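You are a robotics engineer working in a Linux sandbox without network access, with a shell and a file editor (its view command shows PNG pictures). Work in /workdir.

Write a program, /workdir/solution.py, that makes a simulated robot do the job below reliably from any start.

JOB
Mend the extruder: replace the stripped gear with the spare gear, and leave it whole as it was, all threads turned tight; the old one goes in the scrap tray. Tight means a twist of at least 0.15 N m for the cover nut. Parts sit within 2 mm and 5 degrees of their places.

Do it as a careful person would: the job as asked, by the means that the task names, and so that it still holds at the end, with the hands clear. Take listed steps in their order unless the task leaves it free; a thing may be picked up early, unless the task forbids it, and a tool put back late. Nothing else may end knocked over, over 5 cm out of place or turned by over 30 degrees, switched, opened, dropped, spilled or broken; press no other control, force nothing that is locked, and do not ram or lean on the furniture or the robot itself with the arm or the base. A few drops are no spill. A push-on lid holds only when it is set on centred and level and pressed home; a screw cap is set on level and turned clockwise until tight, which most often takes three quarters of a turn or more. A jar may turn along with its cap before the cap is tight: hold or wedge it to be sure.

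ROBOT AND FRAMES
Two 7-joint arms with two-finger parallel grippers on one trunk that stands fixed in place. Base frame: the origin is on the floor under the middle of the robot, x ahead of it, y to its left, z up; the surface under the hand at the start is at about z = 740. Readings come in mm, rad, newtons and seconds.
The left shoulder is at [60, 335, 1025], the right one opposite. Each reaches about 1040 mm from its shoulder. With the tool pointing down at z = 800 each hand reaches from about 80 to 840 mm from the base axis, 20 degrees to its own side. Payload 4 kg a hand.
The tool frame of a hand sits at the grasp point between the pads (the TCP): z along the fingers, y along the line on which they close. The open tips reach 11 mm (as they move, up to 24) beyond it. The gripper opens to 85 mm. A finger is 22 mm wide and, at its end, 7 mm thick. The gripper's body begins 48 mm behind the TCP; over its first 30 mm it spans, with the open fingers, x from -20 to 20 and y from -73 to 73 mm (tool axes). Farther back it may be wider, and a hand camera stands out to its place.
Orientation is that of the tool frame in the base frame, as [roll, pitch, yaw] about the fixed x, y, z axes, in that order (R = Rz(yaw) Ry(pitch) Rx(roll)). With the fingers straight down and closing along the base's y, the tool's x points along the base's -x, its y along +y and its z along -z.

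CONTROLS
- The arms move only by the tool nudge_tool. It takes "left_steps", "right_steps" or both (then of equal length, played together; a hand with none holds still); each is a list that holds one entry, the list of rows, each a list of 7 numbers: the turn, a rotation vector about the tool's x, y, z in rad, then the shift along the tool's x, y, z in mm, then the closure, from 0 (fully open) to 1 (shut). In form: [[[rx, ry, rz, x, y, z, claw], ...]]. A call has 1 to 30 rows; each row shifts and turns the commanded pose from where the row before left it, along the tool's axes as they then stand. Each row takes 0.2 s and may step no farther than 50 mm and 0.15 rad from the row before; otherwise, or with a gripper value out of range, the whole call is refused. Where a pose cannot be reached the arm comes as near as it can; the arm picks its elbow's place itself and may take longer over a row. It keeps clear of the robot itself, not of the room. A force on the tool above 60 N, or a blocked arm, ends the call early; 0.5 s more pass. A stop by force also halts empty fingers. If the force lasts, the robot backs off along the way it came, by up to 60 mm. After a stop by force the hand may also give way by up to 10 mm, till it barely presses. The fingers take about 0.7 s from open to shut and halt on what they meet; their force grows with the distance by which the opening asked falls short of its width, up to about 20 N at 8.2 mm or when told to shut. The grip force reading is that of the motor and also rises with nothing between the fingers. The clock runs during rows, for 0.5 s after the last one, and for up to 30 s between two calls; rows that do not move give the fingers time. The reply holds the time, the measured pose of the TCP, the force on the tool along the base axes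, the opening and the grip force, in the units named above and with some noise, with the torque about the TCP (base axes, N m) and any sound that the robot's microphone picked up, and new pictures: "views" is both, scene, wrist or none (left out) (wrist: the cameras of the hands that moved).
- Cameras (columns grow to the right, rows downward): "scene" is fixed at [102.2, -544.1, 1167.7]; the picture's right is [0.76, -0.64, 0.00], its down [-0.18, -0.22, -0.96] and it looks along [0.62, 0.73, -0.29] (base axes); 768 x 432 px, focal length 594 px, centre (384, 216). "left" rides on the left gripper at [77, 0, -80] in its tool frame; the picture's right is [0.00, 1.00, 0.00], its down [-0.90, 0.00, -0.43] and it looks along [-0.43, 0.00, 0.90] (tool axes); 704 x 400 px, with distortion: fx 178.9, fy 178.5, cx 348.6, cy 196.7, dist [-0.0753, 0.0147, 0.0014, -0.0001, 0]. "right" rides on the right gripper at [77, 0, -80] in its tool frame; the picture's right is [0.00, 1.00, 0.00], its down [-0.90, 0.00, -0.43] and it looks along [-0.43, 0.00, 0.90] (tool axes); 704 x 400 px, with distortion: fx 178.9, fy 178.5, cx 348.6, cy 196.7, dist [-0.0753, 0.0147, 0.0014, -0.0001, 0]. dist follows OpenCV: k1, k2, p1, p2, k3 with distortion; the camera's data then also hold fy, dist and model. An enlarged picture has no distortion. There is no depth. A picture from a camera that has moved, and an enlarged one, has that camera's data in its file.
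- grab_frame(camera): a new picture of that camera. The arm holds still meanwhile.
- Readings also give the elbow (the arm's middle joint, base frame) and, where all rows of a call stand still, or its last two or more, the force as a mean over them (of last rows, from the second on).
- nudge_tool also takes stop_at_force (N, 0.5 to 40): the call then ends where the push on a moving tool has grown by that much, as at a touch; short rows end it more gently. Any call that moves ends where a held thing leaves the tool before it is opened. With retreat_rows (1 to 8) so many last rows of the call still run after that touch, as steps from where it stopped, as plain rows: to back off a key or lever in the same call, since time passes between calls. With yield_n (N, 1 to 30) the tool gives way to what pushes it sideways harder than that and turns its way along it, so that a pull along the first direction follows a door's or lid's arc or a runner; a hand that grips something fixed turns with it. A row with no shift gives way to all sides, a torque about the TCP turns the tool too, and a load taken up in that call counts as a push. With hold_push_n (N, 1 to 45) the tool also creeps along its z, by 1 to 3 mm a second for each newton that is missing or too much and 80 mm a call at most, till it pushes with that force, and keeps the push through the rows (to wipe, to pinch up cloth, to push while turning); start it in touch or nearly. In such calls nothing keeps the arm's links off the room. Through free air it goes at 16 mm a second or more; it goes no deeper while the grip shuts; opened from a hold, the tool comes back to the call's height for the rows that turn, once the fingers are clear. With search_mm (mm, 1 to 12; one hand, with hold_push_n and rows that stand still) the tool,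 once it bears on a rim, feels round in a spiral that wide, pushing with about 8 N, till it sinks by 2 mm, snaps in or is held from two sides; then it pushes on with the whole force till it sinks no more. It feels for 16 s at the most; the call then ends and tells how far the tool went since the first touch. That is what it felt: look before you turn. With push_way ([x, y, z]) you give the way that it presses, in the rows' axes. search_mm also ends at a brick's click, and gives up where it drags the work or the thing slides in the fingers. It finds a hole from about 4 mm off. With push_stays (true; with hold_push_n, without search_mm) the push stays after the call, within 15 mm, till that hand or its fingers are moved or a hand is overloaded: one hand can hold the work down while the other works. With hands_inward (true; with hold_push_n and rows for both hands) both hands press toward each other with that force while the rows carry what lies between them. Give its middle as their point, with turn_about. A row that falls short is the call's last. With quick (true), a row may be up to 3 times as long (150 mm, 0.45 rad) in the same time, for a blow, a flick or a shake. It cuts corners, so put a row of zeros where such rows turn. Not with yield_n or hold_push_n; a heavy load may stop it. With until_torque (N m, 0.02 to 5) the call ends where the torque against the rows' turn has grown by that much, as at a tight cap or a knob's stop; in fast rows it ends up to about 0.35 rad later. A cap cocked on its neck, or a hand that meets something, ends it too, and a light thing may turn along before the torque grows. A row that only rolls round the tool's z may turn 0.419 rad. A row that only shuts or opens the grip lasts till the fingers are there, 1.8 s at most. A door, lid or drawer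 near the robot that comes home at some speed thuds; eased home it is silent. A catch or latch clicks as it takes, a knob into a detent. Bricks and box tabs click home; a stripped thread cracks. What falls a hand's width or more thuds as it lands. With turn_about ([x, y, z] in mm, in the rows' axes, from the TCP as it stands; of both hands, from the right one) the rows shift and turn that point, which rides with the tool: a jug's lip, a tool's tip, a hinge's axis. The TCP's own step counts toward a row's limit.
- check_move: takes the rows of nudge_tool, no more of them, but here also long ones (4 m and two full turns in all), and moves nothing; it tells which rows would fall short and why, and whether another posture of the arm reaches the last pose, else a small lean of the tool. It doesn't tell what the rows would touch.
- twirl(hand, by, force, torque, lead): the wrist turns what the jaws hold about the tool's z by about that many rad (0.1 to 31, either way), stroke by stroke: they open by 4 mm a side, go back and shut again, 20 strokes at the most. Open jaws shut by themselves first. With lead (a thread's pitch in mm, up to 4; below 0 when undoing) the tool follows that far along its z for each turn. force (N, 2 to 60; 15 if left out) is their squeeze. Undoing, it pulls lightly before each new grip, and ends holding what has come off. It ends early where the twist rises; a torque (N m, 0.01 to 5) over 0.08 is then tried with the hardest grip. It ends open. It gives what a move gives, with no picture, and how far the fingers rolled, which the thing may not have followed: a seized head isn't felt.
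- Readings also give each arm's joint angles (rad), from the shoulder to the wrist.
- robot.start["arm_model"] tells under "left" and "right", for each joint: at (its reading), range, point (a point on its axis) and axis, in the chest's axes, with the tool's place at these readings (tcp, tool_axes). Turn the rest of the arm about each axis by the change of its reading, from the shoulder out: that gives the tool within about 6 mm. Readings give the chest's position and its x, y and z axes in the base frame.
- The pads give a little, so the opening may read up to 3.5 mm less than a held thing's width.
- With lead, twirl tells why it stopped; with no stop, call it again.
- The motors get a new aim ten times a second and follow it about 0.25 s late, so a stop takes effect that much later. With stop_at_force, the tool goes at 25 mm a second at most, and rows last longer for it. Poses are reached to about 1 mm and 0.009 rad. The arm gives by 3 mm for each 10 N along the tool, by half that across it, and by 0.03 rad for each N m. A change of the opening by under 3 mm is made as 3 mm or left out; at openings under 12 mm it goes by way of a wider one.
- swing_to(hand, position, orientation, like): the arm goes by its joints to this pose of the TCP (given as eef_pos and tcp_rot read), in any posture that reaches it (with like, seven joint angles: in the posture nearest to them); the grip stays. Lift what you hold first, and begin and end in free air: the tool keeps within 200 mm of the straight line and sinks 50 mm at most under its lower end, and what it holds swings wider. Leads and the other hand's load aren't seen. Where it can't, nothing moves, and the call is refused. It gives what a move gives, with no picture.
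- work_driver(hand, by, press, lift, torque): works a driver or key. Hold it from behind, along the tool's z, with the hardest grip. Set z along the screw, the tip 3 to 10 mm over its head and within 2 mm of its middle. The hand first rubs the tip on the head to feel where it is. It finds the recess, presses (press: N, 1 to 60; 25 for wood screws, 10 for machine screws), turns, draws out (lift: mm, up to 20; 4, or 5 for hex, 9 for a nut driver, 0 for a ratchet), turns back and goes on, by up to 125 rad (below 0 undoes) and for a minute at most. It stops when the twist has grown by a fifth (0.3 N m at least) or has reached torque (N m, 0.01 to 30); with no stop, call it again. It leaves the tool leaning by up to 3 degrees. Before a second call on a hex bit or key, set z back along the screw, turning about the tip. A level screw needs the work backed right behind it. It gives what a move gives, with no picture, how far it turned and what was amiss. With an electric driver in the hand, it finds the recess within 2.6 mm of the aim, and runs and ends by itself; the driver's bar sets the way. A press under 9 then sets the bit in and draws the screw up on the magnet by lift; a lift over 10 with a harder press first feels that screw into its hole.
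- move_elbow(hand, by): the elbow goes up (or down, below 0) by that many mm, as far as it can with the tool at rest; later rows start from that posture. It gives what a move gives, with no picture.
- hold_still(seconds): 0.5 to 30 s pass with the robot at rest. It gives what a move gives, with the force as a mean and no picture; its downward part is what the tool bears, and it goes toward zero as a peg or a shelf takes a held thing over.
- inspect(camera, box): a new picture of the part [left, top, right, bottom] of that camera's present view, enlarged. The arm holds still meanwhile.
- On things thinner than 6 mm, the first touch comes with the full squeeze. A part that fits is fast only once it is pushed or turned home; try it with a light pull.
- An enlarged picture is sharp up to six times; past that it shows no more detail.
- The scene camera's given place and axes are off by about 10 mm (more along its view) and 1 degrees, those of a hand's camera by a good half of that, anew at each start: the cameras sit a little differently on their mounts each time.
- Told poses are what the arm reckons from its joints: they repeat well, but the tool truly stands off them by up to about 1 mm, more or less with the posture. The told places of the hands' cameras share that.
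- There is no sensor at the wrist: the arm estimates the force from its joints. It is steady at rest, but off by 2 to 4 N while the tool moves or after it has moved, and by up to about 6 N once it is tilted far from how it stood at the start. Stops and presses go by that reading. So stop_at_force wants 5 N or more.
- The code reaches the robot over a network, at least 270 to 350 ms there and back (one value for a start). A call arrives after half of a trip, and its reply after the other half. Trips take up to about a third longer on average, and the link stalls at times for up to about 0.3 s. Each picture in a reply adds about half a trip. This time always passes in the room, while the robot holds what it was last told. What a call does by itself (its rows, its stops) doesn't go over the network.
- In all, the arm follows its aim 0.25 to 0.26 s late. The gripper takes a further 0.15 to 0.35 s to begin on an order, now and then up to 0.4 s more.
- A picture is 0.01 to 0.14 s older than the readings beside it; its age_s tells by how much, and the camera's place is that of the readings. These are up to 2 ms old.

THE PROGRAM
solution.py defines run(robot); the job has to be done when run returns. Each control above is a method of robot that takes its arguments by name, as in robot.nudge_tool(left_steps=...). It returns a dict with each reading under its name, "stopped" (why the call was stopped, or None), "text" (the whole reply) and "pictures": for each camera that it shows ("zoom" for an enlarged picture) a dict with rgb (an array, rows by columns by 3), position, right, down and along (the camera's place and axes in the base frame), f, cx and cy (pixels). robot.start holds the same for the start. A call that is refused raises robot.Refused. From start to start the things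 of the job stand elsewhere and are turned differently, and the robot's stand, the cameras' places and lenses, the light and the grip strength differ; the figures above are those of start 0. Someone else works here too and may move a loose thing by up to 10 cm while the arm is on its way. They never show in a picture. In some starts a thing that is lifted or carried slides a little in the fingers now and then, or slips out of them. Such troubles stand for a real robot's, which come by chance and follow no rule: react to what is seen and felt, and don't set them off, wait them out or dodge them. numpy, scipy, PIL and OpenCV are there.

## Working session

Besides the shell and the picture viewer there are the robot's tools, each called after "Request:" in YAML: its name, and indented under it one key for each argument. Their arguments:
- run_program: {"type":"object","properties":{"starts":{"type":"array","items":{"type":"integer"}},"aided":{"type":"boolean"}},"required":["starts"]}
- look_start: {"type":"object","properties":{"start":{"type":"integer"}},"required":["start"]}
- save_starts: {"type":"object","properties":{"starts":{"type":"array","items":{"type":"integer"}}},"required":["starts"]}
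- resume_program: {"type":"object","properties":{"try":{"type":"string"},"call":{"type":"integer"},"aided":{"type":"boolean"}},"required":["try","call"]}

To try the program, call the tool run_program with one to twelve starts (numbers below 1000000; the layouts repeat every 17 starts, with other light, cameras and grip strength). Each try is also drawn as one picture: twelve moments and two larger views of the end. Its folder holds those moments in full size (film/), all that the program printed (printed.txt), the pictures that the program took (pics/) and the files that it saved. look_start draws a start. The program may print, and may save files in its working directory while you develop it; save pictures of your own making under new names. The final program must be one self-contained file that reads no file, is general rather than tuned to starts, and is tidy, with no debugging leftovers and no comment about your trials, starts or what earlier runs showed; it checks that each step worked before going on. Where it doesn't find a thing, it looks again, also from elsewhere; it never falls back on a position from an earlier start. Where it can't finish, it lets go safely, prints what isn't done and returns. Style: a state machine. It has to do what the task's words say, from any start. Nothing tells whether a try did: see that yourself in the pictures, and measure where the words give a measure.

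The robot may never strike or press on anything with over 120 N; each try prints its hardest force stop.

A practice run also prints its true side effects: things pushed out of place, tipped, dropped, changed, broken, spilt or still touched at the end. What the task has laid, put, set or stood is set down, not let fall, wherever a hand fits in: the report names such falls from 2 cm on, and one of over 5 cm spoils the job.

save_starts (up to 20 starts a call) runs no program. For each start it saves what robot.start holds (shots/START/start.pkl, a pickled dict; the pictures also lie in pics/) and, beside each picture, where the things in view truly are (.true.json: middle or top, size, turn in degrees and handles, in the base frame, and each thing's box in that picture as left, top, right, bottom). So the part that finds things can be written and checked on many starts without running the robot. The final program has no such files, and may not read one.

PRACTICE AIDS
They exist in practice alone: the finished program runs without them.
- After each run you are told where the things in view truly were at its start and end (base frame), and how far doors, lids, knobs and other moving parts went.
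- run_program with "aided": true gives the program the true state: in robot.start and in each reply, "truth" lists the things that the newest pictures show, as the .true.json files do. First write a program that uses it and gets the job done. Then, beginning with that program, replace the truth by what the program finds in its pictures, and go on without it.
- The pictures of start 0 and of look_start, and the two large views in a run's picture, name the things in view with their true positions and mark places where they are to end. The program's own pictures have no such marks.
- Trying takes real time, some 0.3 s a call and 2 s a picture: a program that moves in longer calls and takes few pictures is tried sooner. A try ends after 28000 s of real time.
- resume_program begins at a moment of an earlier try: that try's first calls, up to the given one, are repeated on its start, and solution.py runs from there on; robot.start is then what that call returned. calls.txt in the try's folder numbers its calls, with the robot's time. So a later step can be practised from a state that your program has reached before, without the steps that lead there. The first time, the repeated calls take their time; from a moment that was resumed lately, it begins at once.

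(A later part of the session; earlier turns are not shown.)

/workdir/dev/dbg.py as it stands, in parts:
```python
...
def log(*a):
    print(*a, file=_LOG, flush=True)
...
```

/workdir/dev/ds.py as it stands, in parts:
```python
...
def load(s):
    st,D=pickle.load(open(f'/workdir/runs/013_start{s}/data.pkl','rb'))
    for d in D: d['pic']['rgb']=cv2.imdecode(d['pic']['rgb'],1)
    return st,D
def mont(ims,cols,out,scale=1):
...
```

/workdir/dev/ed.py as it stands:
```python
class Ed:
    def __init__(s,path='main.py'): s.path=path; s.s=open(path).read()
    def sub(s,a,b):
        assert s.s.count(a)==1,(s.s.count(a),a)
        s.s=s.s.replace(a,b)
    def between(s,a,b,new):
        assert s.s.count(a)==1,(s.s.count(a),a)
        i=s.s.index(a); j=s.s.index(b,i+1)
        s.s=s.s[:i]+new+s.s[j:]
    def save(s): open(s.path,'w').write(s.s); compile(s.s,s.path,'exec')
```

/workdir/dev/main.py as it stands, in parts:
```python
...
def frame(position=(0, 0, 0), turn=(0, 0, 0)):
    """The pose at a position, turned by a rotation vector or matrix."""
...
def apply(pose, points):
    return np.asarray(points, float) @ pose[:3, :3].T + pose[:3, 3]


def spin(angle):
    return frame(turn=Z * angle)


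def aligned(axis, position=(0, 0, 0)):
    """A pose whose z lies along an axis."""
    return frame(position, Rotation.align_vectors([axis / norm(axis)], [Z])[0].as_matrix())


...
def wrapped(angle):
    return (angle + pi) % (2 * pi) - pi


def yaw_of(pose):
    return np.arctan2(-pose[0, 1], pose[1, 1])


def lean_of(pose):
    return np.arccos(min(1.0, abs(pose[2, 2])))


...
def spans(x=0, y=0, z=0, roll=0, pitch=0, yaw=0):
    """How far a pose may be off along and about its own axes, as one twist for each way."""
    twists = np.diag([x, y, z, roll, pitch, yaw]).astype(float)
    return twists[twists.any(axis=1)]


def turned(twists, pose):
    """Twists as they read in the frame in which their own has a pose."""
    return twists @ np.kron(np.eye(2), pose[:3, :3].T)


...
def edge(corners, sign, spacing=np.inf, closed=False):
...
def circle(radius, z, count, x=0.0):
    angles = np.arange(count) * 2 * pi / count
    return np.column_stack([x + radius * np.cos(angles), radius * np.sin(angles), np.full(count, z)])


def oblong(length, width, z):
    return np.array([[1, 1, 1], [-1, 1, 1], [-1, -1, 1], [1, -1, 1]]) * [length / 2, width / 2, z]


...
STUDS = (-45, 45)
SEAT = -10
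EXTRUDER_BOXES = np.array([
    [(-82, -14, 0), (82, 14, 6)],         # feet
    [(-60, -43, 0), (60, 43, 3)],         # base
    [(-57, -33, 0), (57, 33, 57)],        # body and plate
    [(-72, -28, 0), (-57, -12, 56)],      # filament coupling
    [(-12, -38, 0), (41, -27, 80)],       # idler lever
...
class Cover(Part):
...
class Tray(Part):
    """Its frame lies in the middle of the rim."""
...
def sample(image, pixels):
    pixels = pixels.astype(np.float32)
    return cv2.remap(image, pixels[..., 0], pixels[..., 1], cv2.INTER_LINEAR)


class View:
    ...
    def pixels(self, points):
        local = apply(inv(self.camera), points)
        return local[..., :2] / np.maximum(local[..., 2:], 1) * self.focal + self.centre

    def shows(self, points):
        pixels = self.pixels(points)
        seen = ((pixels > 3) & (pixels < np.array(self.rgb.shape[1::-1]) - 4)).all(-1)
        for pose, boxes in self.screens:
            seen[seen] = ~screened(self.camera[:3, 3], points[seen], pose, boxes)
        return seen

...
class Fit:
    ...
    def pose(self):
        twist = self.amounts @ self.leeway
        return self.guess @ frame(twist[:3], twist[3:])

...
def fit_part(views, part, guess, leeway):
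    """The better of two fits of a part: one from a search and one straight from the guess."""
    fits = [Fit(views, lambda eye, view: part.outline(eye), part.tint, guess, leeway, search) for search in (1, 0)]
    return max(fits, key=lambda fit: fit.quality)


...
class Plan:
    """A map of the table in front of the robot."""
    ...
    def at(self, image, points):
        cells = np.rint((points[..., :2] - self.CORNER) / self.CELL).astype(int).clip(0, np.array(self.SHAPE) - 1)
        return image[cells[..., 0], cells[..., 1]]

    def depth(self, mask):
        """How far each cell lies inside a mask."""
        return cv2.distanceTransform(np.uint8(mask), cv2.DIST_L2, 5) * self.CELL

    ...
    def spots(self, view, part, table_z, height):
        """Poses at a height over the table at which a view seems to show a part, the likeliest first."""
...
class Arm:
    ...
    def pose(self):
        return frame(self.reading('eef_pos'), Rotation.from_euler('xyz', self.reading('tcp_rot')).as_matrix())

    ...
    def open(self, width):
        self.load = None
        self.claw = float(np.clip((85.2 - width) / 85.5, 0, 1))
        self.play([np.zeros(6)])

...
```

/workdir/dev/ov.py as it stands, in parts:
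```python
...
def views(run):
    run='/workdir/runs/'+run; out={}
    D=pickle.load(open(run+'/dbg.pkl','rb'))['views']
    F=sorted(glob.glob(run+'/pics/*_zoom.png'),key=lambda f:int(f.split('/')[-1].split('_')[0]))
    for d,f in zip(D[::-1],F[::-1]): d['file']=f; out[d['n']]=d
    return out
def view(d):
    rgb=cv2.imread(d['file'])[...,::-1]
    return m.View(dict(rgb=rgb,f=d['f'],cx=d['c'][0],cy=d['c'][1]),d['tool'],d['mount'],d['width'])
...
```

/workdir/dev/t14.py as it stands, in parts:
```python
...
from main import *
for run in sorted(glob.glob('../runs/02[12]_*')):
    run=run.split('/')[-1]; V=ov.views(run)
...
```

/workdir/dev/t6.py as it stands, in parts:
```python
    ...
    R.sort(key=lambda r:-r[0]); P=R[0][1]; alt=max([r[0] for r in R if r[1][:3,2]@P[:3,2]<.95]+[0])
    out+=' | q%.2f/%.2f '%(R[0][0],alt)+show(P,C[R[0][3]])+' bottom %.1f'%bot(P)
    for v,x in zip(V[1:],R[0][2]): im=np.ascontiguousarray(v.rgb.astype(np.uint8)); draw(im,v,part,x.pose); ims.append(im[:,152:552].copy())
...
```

View /workdir/dev/m.png

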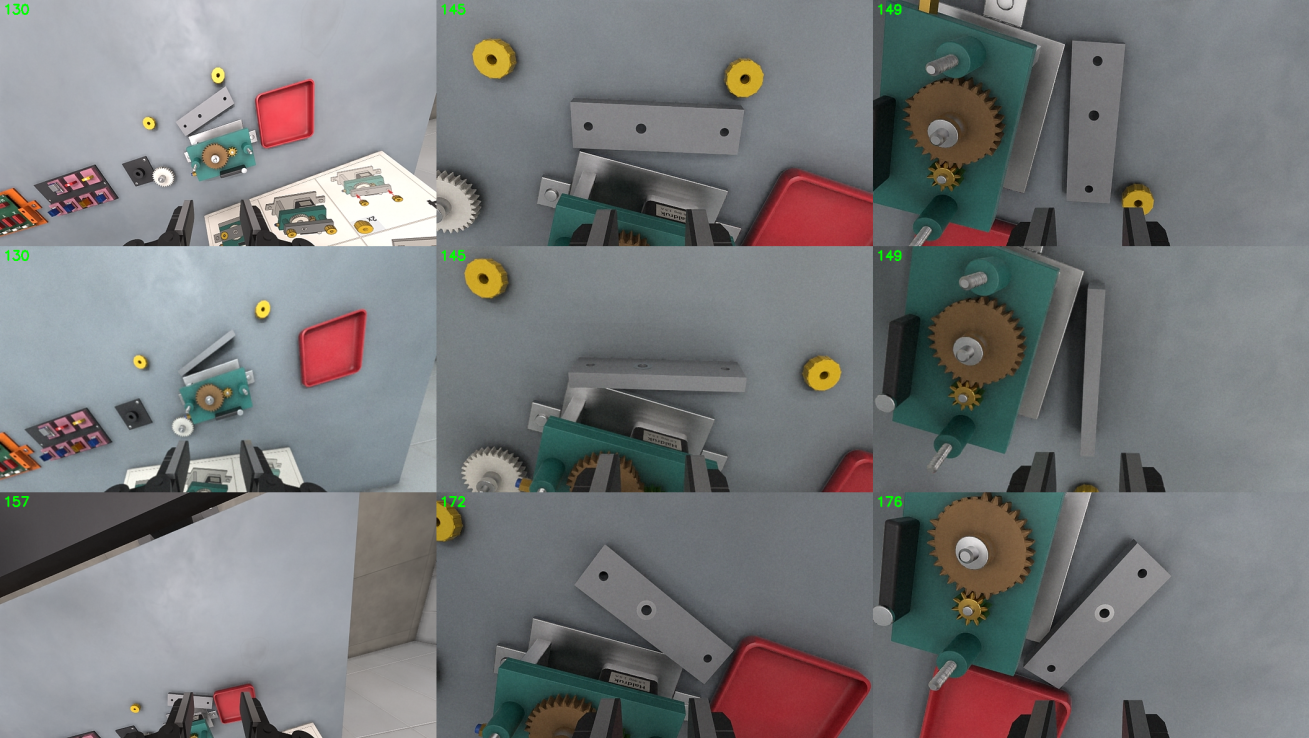

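```bash
cd /workdir/dev; cp main.py main_v5.py; python - <<'E'
from ed import Ed
e=Ed()
e.between('''    @staticmethod
    def outline(eye):
        top, bottom = oblong(112, 32, 5)''','''    @staticmethod
    def likeness(red, green, blue):
        """It has the table's''','''    @classmethod
    def outline(cls, eye):
        half = cls.boxes[0, 1]
        facing = np.sign(eye) * (abs(eye) - half > 0.15 * norm(eye))
        rows = [edge([(middle - along) * half, (middle + along) * half], 0, 3)
                for middle in np.array(list(product((-1, 0, 1), repeat=3))) for along in [middle == 0]
                if along.sum() == 1 and (middle * facing > 0).any()]
        if eye[2] > 0.5 * norm(eye):
            rows += [edge(circle(6.5, 5, 48, SEAT), 1, closed=True), edge(circle(3.5, 5, 32, SEAT), -1, closed=True),
                     *(edge(circle(3, 5, 28, x), -1, closed=True) for x in STUDS)]
        return np.vstack(rows)

''')
e.save()
E
cat > t15.py <<'E'
"""cover in odd attitudes: spots"""
import sys, glob, pickle, numpy as np, main as m, ov, cv2
from main import *
from ds import mont
class Edge(Part):
    footprint=oblong(104,1,0); symmetry=pi; stand=32
    @staticmethod
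    def likeness(r,g,b):
        g=np.log(g+.05); return np.hypot(cv2.Sobel(g,-1,1,0),cv2.Sobel(g,-1,0,1))/8*25
ims=[]
for run in sys.argv[1:]:
    V=ov.views(run); D=pickle.load(open('../runs/%s/dbg.pkl'%run,'rb'))
    plan=Plan(); plan.backdrop=D['backdrop'].astype(float); k=0
    T=[t for d in V.values() for t in d['truth'] if t['name']=='extruder cover']; t=[t for n in sorted(V) for t in V[n]['truth'] if t['name']=='extruder cover'][-1]
    for n,d in sorted(V.items()):
        if d['f']<300 and any(u['name']=='extruder cover' and u['centre']==t['centre'] for u in d['truth']) and k<6:
            v=ov.view(d); v.screens.append((d['site'],EXTRUDER_BOXES)); k+=1
            out=[]
            for part in (Cover('c'),Edge('e')):
                S=plan.spots(v,part,740,part.stand if isinstance(part,Edge) else 10)
                out.append([(*(s[:2,3]-t['centre'][:2]).round().astype(int).tolist(),int(np.degrees(wrapped(2*(yaw_of(s)-np.radians(t['yaw'])))/2))) for s in S])
            print(run,n,t['tilt'],*out,sep=' | ')
E
python t15.py 024_start1 026_start1 028_start9 029_start9 022_start2
```

```text
024_start1 | 130 | 180 | [(-1, 0, 0), (103, -400, -29), (87, -148, -35), (5, 146, -14)] | [(243, -116, 47), (257, 394, -61), (151, 380, 76), (-21, 4, 0), (133, 2, -20)]
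024_start1 | 134 | 180 | [(-1, 0, 1), (117, -322, -12), (3, 150, -14), (89, -148, -40), (99, -420, -35)] | [(-169, -110, -72), (-75, -216, -49), (-275, 280, -15), (-273, 56, -15), (373, -124, 56)]
024_start1 | 138 | 180 | [(-1, 0, 0), (65, -424, 24), (37, -328, -31), (75, -162, -63)] | [(171, -260, 47), (225, -102, 73), (-5, 380, 76), (147, -92, 62), (199, 382, 76)]
024_start1 | 142 | 180 | [(-1, 0, 1), (79, -358, 33), (99, 142, -12)] | [(177, 146, 84), (-191, 396, 76), (125, 226, -81), (-289, 394, 76), (-103, 394, 76)]
026_start1 | 157 | 11 | [(102, 72, -12)] | [(166, 358, -67), (-216, 358, -67), (-132, 360, -67), (86, 110, -69), (-54, 358, -67)]
026_start1 | 161 | 11 | [(0, 0, -1), (42, -388, 7), (92, -470, 21), (-290, 488, -83), (40, -282, 27)] | [(-268, -98, -12), (-132, 364, -67), (-212, 364, -67), (-292, 364, -67), (-216, -38, -24)]
026_start1 | 165 | 11 | [(-2, 2, -1), (90, -416, 27), (60, -204, -15)] | [(214, -138, -69), (160, -294, 84), (-26, 344, -67), (134, -126, -80), (194, 344, -67)]
026_start1 | 169 | 11 | [(0, 0, -1), (52, -356, 76), (94, 110, 19), (354, -386, -68), (84, -458, 33)] | [(-292, 360, -67), (138, 196, -44), (-206, 358, -67), (168, 108, -58), (-26, 358, -67)]
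028_start9 | 130 | 90 | [(18, 220, -16)] | [(236, 370, 74), (322, 370, 74), (404, 370, 74), (234, 4, 63), (220, -120, 45)]
028_start9 | 134 | 90 | [(-318, 126, -8), (18, 214, -11), (84, -382, 17)] | [(-190, -108, -77), (-88, -226, -51), (-122, -64, -68), (-40, -164, -60), (212, -292, 20)]
028_start9 | 138 | 90 | [] | [(174, -292, 42), (172, 368, 74), (316, 368, 74), (-306, -438, -14), (-306, -212, -14)]
028_start9 | 142 | 90 | [(46, -340, -11)] | [(214, 140, 82), (180, 232, -83), (-202, 384, 74), (-310, 258, -17), (-60, 384, 74)]
029_start9 | 130 | 0 | [(-1, 1, 1), (71, -401, 33)] | [(193, 375, -90), (285, 375, -90), (377, 375, -90), (231, 5, 84), (207, -129, 58)]
029_start9 | 134 | 0 | [(1, 1, 1), (65, -343, 59), (-325, 61, 4), (-341, 251, 0)] | [(-129, -221, -32), (-231, -103, -61), (21, -1, -1), (-81, -159, -44), (-163, -59, -52)]
029_start9 | 138 | 0 | [(1, 1, -1)] | [(167, -285, 58), (169, 373, -90), (291, 373, -90), (407, 373, -90), (-309, -459, 1)]
029_start9 | 142 | 0 | [(-1, 1, -1), (-345, 55, -35), (55, -375, 22), (69, 217, -6)] | [(177, 237, -67), (211, 145, -81), (-211, 389, -90), (-311, 277, -1), (-107, 387, -90)]
022_start2 | 278 | 90 | [(150, -362, 4)] | [(-206, -114, 4), (-206, -194, 4), (174, 68, -83), (286, 156, -6), (10, 10, 1)]
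022_start2 | 286 | 90 | [(184, -360, 1), (-242, -52, 5), (-242, 252, 7), (-240, 42, -23), (-240, 148, 33)] | [(-198, 290, 7), (-198, 140, 4), (-220, -36, 4), (120, 176, 50), (124, 0, 7)]
022_start2 | 300 | 90 | [(154, -272, -85), (148, -360, -23)] | [(414, 372, -83), (-212, -328, 4), (-212, -238, 4), (-212, -158, 4), (-212, -66, 7)]
022_start2 | 308 | 90 | [] | [(262, 122, -75), (226, 256, -55), (-212, 260, 4), (-44, 386, -83), (-124, 386, -83)]
022_start2 | 311 | 90 | [(22, 276, -31)] | [(180, 378, -83), (380, -252, 56), (218, -10, -3), (376, 238, -43), (262, 504, -9)]
022_start2 | 317 | 90 | [(204, -388, 4), (130, -328, 27), (114, 224, 7)] | [(26, -12, -9), (120, 2, 4), (384, 232, -49), (342, -218, 67), (462, 286, -49)]
```

```bash
cd /workdir/dev; cat > t15.py <<'E'
"""cover on edge: spots"""
import sys, glob, pickle, numpy as np, main as m, ov, cv2
from main import *
from ds import mont
def bars(plan,view,tz,near):
    points=plan.points(tz+32); eye=view.camera[:3,3]
    under=eye+(points-eye)*(eye[2]-tz)/(eye[2]-tz-32)
    image=np.log(sample(cv2.GaussianBlur(view.rgb.mean(2),(0,0),.8),view.pixels(points))+10)
    ok=(plan.depth(view.shows(under))>3)&(plan.at(plan.backdrop,under)==0)
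    gx,gy=(cv2.Sobel(image,-1,*o)*ok/8 for o in ((0,1),(1,0)))
    yaws=np.arange(0,pi,.03); scores=[]
    for yaw in yaws:
        across=np.tanh((gy*np.cos(yaw)-gx*np.sin(yaw))/.02)
        def line(y,x0=-54,x1=54):
            K=np.zeros((81,81),np.float32); p=apply(spin(yaw),np.column_stack([np.linspace(x0,x1,55),np.full(55,y),np.zeros(55)]))
            np.add.at(K,tuple(np.rint(p[:,:2]/2+40).astype(int).T),1/55); return K
        s=[abs(cv2.filter2D(np.float32(across),-1,line(y)-.5*line(y,62,78)-.5*line(y,-78,-62))) for y in (-5,5)]
        scores.append(np.sqrt(s[0]*s[1]))
    best=np.max(scores,0)*(norm(points[...,:2]-near[:2],axis=2)<200); poses=[]
    while best.max()>.2 and len(poses)<4:
        c=np.unravel_index(best.argmax(),best.shape); poses.append((frame(points[c],Z*yaws[np.argmax(scores,0)[c]]),best.max())); best[norm(points-points[c],axis=2)<25]=0
    return poses,image,ok
ims=[]
for run in sys.argv[1:]:
    V=ov.views(run); D=pickle.load(open('../runs/%s/dbg.pkl'%run,'rb'))
    plan=Plan(); plan.backdrop=D['backdrop'].astype(float); k=0
    t=[t for n in sorted(V) for t in V[n]['truth'] if t['name']=='extruder cover'][-1]
    tr=[t for n in sorted(V) for t in V[n]['truth'] if t['name']=='scrap tray' and 'centre' in t][-1]
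    for n,d in sorted(V.items()):
        if d['f']<300 and any(u['name']=='extruder cover' and u['centre']==t['centre'] for u in d['truth']) and k<8:
            v=ov.view(d); v.screens+=[(d['site'],EXTRUDER_BOXES),(frame([*tr['centre'][:2],758],Z*np.radians(tr['yaw'])),Tray.boxes)]; k+=1
            S,image,ok=bars(plan,v,740,np.array(t['centre'])+[30,20,0])
            print(run,n,t['tilt'],[(*(s[:2,3]-t['centre'][:2]).round().astype(int).tolist(),int(np.degrees(wrapped(2*(yaw_of(s)-np.radians(t['yaw'])))/2)),round(float(q),2)) for s,q in S])
            c=((np.array(t['centre'][:2])-Plan.CORNER)/2).astype(int); im=np.uint8((np.exp(image)*(.5+.5*ok)).clip(0,255))[max(0,c[0]-50):c[0]+50,c[1]-50:c[1]+50]; ims.append(cv2.resize(im,None,fx=2,fy=2))
mont(ims,6,'m.png')
E
time python t15.py 028_start9 022_start2
```

```text
028_start9 130 90 [(2, 32, -8, 1.29), (0, -32, -20, 1.16), (28, -164, 12, 1.07), (-2, 6, 0, 1.04)]
028_start9 134 90 [(10, -30, -20, 1.19), (132, -18, -30, 1.17), (-6, 38, -11, 1.12), (50, -104, 72, 1.1)]
028_start9 138 90 [(-26, -46, -23, 1.27), (32, -94, 10, 1.09), (-14, 34, -6, 1.07), (34, -56, 28, 1.06)]
028_start9 142 90 [(-14, 40, -6, 1.28), (-24, -22, -18, 1.12), (-14, 6, 2, 1.1), (-34, 56, 10, 1.05)]
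022_start2 278 90 [(-4, -22, 5, 1.1), (-10, 10, -1, 1.07), (12, 28, -6, 1.04), (-20, 94, 15, 0.98)]
022_start2 286 90 [(0, -14, -4, 1.15), (14, 12, 0, 1.11), (-6, 88, 20, 1.07), (18, 42, -10, 1.0)]
022_start2 300 90 [(12, 22, -6, 1.07), (4, -38, 5, 1.07), (-10, -12, 5, 1.02), (-10, 90, 22, 1.01)]
022_start2 308 90 [(-2, -4, 0, 1.27), (-4, -30, 5, 1.14), (-6, 32, 5, 1.09), (-18, 100, 22, 0.97)]
022_start2 311 90 [(182, -106, -18, 0.77), (146, -118, 29, 0.75), (134, -86, 26, 0.75), (98, 202, 10, 0.73)]
022_start2 317 90 [(142, -90, 44, 0.84), (100, -134, 79, 0.8), (34, -12, -13, 0.79), (152, -132, 26, 0.79)]
022_start2 325 90 [(18, -34, -3, 1.14), (10, -10, -1, 1.04), (54, 22, -25, 1.0), (36, -14, 1, 0.99)]
022_start2 335 90 [(26, 22, -4, 1.19), (36, -12, 17, 1.03), (10, -16, -16, 1.0), (48, 34, -28, 0.98)]
real	0m27.968s
user	0m29.559s
sys	0m1.632s
```

View /workdir/dev/m.png

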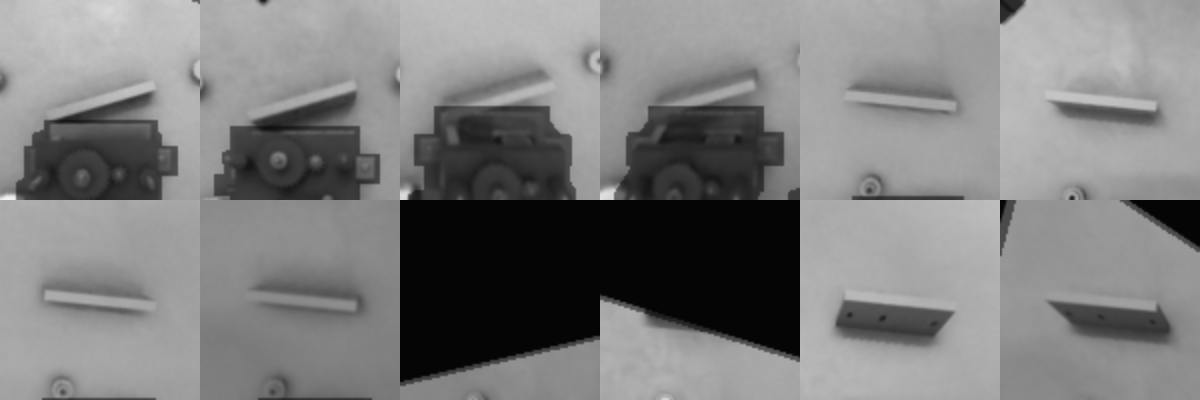

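```bash
cd /workdir/dev; cat > t15.py <<'E'
"""cover in odd attitudes: spots"""
import sys, glob, pickle, numpy as np, main as m, ov, cv2
from main import *
from ds import mont
class Edge(Part):
    footprint=oblong(112,10,0); symmetry=pi; stand=32
    patches=[oblong(30,8,0)+X*x for x in (-38,0,38)]
    @staticmethod
    def likeness(r,g,b):
        grey=np.minimum(r,np.minimum(g,b))
        return 8*cv2.morphologyEx(grey,cv2.MORPH_TOPHAT,np.ones((9,9)))
ims=[]
for run in sys.argv[1:]:
    V=ov.views(run); D=pickle.load(open('../runs/%s/dbg.pkl'%run,'rb'))
    plan=Plan(); plan.backdrop=D['backdrop'].astype(float); k=0
    t=[t for n in sorted(V) for t in V[n]['truth'] if t['name']=='extruder cover'][-1]
    for n,d in sorted(V.items()):
        if d['f']<300 and any(u['name']=='extruder cover' and u['centre']==t['centre'] for u in d['truth']) and k<8:
            v=ov.view(d); v.screens.append((d['site'],EXTRUDER_BOXES)); k+=1
            S=plan.spots(v,Edge('e'),740,32)
            print(run,n,t['tilt'],[(*(s[:2,3]-t['centre'][:2]).round().astype(int).tolist(),int(np.degrees(wrapped(2*(yaw_of(s)-np.radians(t['yaw'])))/2))) for s in S])
E
time python t15.py 028_start9 022_start2
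```

```text
028_start9 130 90 [(-2, 4, 0), (76, -406, -11), (216, -50, -22), (190, -228, -22), (76, -320, -17)]
028_start9 134 90 [(-2, 6, 0), (82, -400, -14), (102, -318, -14), (236, 28, -25), (266, -414, -17)]
028_start9 138 90 [(188, -206, -25), (-2, 0, 0), (66, -376, -14), (226, 26, -31), (90, -94, 54)]
028_start9 142 90 [(-46, 542, 74), (-248, 542, 74), (-158, 542, 74), (282, -374, 40), (-4, 2, 0)]
022_start2 278 90 [(0, 4, 0), (106, 6, 7), (108, -312, 0)]
022_start2 286 90 [(0, 4, 0), (118, 10, 7), (302, -78, 4), (118, -316, 7), (210, 72, 47)]
022_start2 300 90 [(0, 2, 0), (302, 4, 1), (380, 220, -58), (310, 104, -6), (106, -368, 1)]
022_start2 308 90 [(0, 4, 0), (372, -362, 59), (-206, 484, -32), (394, -240, 67), (106, 2, 10)]
022_start2 311 90 [(122, 14, 4), (466, -314, 56), (370, -358, 47), (390, -252, 56), (326, 152, -3)]
022_start2 317 90 [(442, 266, -49), (306, -146, 4), (372, 218, -49), (100, 214, -12), (318, 64, 1)]
022_start2 325 90 [(356, -212, 79), (322, -30, 1), (200, 0, 1), (316, -118, 1), (-2, -12, 0)]
022_start2 335 90 [(2, 16, 0), (326, 160, 4), (328, -48, 24), (168, 232, -83), (320, 62, 7)]
real	0m20.566s
user	0m24.166s
sys	0m0.875s
```

```bash
cd /workdir/dev; cat > t16.py <<'E'
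"""ring statistic and free fits"""
import sys, glob, pickle, numpy as np, main as m, ov, cv2
from main import *
def ring(view,pose):
    rims=np.array([apply(pose,circle(r,5,48,SEAT)) for r in (5.2,7.8,10.4)])
    seen=view.shows(rims).all(0)
    inner,outer,far=sample(view.rgb.mean(2),view.pixels(rims))[:,seen]
    return np.median(inner/outer)-1, np.median(outer/far)-1
c=Cover('c'); out=[]
for run in sorted(glob.glob('../runs/02[12]_*')):
    run=run.split('/')[-1]; V=ov.views(run)
    for n,d in sorted(V.items()):
        F=[f for f in d.get('fits',[]) if f[0]=='cover' and f[4]>.55 and f[3][2,3]<760]
        if F: out.append(ring(ov.view(d),max(F,key=lambda f:f[4])[3]))
print('upright',np.round(sorted(o[0] for o in out),2),np.abs([o[1] for o in out]).max())
rnd=np.random.default_rng(0)
for run in ('024_start1','025_start1','026_start1','027_start1','028_start9','029_start9','030_start9'):
    V=ov.views(run); t=[t for n in sorted(V) for t in V[n]['truth'] if t['name']=='extruder cover'][-1]
    for n in sorted(V)[-3:]:
        d=V[n]; v=ov.view(d); v.screens.append((d['site'],EXTRUDER_BOXES)); eye=v.camera[:3,3]
        g=frame(t['centre']+np.r_[rnd.normal(size=2)*1.5,0],Z*(np.radians(t['yaw'])+rnd.normal()*.02))
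        if t['tilt']==90: g=g@frame(turn=X*pi/2*-np.sign(apply(inv(g),eye)[1]))
        else: g=frame((eye-g[:3,3])/(eye-g[:3,3])[2]*(745-g[2,3]))@g
        sight=aligned(g[:3,3]-eye); fits=[]
        for roll in ((0,) if t['tilt']==90 else (0,-.5,.5)):
            gg=g@frame(turn=X*roll)
            fits.append(fit_part([v],c,gg,np.vstack([turned(spans(4,4,12),inv(gg)@sight),spans(0,0,0,.25,.2,.06)])))
        f=max(fits,key=lambda f:f.quality)
        print(run,n,t['tilt'],'q',[round(f.quality,2) for f in fits],(f.pose[:3,3]-t['centre']).round(1),'lean %.0f'%np.degrees(lean_of(f.pose)),'bottom %.1f'%(c.bottom(f.pose)-740),np.round(ring(v,f.pose),3))
E
time python t16.py
```

```text
upright [-0.17 -0.17 -0.16 -0.14 -0.12 -0.11 -0.1  -0.09 -0.08 -0.04  0.01  0.02
  0.05  0.08  0.09  0.11  0.15  0.16  0.22  0.22  0.31  0.38  0.41  0.42
  0.45  0.47  0.47  0.47  0.48  0.51  0.54  0.55  0.57  0.58  0.58  0.66
  0.66  0.67  0.71  0.79  0.84  0.88] 0.030267715
024_start1 145 180 q [0.67, 0.67, 0.67] [-0.5  0.4  0.7] lean 0 bottom 0.6 [0.001 0.   ]
024_start1 149 180 q [0.65, 0.64, 0.64] [-0.4  0.6  0.3] lean 0 bottom 0.0 [ 0.003 -0.001]
024_start1 153 180 q [0.65, 0.46, 0.65] [-0.2  0.6  0.4] lean 1 bottom 0.1 [-0.003 -0.002]
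025_start1 145 0 q [0.68, 0.68, 0.68] [-0.4 -0.   0.7] lean 0 bottom 0.6 [0.001 0.015]
025_start1 149 0 q [0.65, 0.64, 0.64] [-0.4 -0.1  0.5] lean 0 bottom 0.5 [-0.001  0.013]
025_start1 152 0 q [0.64, 0.64, 0.64] [-0.4  0.2  0.5] lean 1 bottom 0.2 [0.006 0.004]
026_start1 172 11 q [0.64, 0.64, 0.64] [-0.7  0.5  0.4] lean 9 bottom 0.9 [-0.001  0.004]
026_start1 176 11 q [0.63, 0.43, 0.63] [-0.5  0.5  0.2] lean 11 bottom -0.1 [0.005 0.   ]
026_start1 179 11 q [0.61, 0.41, 0.62] [-0.6  0.6  0.6] lean 11 bottom 0.6 [-0.001 -0.006]
027_start1 144 0 q [0.68, 0.68, 0.68] [-0.4  0.2  0.7] lean 0 bottom 0.6 [0.008 0.009]
027_start1 148 0 q [0.65, 0.64, 0.64] [-0.6  0.2  0.6] lean 0 bottom 0.5 [0.005 0.003]
027_start1 151 0 q [0.63, 0.63, 0.63] [-0.4  0.3  0.5] lean 1 bottom 0.3 [0.008 0.004]
028_start9 145 90 q [0.83] [-0.3  0.8  0.8] lean 90 bottom 0.7 [ 0.015 -0.005]
028_start9 149 90 q [0.97] [ 0.8 -0.1  1.7] lean 88 bottom 1.1 [0.001 0.002]
028_start9 153 90 q [0.94] [-0.1 -0.2  0.8] lean 90 bottom 0.7 [0.03  0.022]
029_start9 145 0 q [0.69, 0.69, 0.55] [0.2 1.1 0.6] lean 0 bottom 0.5 [0.003 0.002]
029_start9 149 0 q [0.64, 0.63, 0.64] [1.2 0.1 2.5] lean 2 bottom 1.2 [0.001 0.002]
029_start9 152 0 q [0.57, 0.37, 0.57] [0.7 0.3 1.2] lean 1 bottom 0.9 [-0.004  0.001]
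030_start9 145 0 q [0.67, 0.67, 0.67] [-0.7  0.8  0.7] lean 0 bottom 0.6 [0.003 0.002]
030_start9 149 0 q [0.63, 0.63, 0.63] [ 0.2 -0.4  1.4] lean 0 bottom 1.1 [0.003 0.002]
030_start9 152 0 q [0.61, 0.61, 0.61] [ 0.1 -0.1  1.3] lean 1 bottom 0.9 [-0.003  0.002]
real	0m7.308s
user	0m7.406s
sys	0m0.248s
```

```bash
cd /workdir/dev; sed -i "s/for roll in ((0,) if t\['tilt'\]==90 else (0,-.5,.5)):/for roll,way in product((0,) if t['tilt']==90 else (0,-.5,.5),(0,pi)):/; s/gg=g@frame(turn=X\*roll)/gg=g@spin(way)@frame(turn=X*roll)/" t16.py; python t16.py | tail -21
```

```text
024_start1 145 180 q [0.67, 0.78, 0.67, 0.78, 0.67, 0.78] [-0.4  0.3  0.7] lean 1 bottom -0.1 [-0.     0.004]
024_start1 149 180 q [0.65, 0.78, 0.64, 0.78, 0.64, 0.78] [-0.4  0.7  0.1] lean 1 bottom -0.4 [ 0.007 -0.001]
024_start1 153 180 q [0.65, 0.77, 0.46, 0.77, 0.65, 0.77] [-0.2  0.5  0.5] lean 1 bottom -0.4 [0.001 0.004]
025_start1 145 0 q [0.68, 0.95, 0.68, 0.95, 0.68, 0.95] [-0.4 -0.1  0.6] lean 1 bottom -0.1 [0.642 0.009]
025_start1 149 0 q [0.65, 0.98, 0.64, 0.98, 0.64, 0.98] [-0.4 -0.1  0.3] lean 0 bottom 0.0 [ 0.281 -0.007]
025_start1 152 0 q [0.64, 0.96, 0.64, 0.96, 0.64, 0.96] [-0.2  0.1  0.9] lean 1 bottom -0.3 [0.623 0.034]
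026_start1 172 11 q [0.64, 0.98, 0.64, 0.98, 0.64, 0.98] [-0.4  0.4 -0.1] lean 10 bottom -0.4 [ 0.125 -0.007]
026_start1 176 11 q [0.63, 0.92, 0.43, 0.92, 0.63, 0.61] [-0.5  0.5  0.2] lean 11 bottom -0.1 [0.28  0.009]
026_start1 179 11 q [0.61, 0.9, 0.41, 0.9, 0.62, 0.54] [-0.3  0.5  1.5] lean 11 bottom 0.4 [0.596 0.019]
027_start1 144 0 q [0.68, 0.95, 0.68, 0.95, 0.68, 0.95] [-0.3  0.2  0.6] lean 1 bottom -0.1 [0.634 0.002]
027_start1 148 0 q [0.65, 0.98, 0.64, 0.98, 0.64, 0.98] [-0.6  0.2  0.4] lean 0 bottom 0.2 [0.249 0.003]
027_start1 151 0 q [0.63, 0.9, 0.63, 0.9, 0.63, 0.9] [-0.3  0.2  0.9] lean 1 bottom -0.1 [0.579 0.035]
028_start9 145 90 q [0.83, 0.83] [-0.3  0.8  0.8] lean 90 bottom 0.7 [0.024 0.001]
028_start9 149 90 q [0.97, 0.97] [ 0.8 -0.1  1.7] lean 88 bottom 1.1 [0.001 0.002]
028_start9 153 90 q [0.94, 0.94] [-0.1 -0.2  0.8] lean 90 bottom 0.7 [0.015 0.015]
029_start9 145 0 q [0.69, 0.95, 0.69, 0.76, 0.55, 0.94] [0.3 1.  0.5] lean 0 bottom 0.0 [0.111 0.004]
029_start9 149 0 q [0.64, 0.96, 0.63, 0.96, 0.64, 0.96] [1.  0.4 1.4] lean 0 bottom 1.4 [0.268 0.001]
029_start9 152 0 q [0.57, 0.94, 0.37, 0.94, 0.57, 0.94] [0.9 0.2 1.6] lean 1 bottom 0.5 [0.528 0.036]
030_start9 145 0 q [0.67, 0.94, 0.67, 0.94, 0.67, 0.94] [-0.6  0.7  0.6] lean 1 bottom 0.0 [0.117 0.01 ]
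030_start9 149 0 q [0.63, 0.96, 0.63, 0.96, 0.63, 0.96] [ 0.1 -0.3  1.1] lean 0 bottom 1.0 [0.291 0.007]
030_start9 152 0 q [0.61, 0.92, 0.61, 0.92, 0.61, 0.92] [ 0.2 -0.2  1.7] lean 1 bottom 0.9 [0.552 0.032]
```

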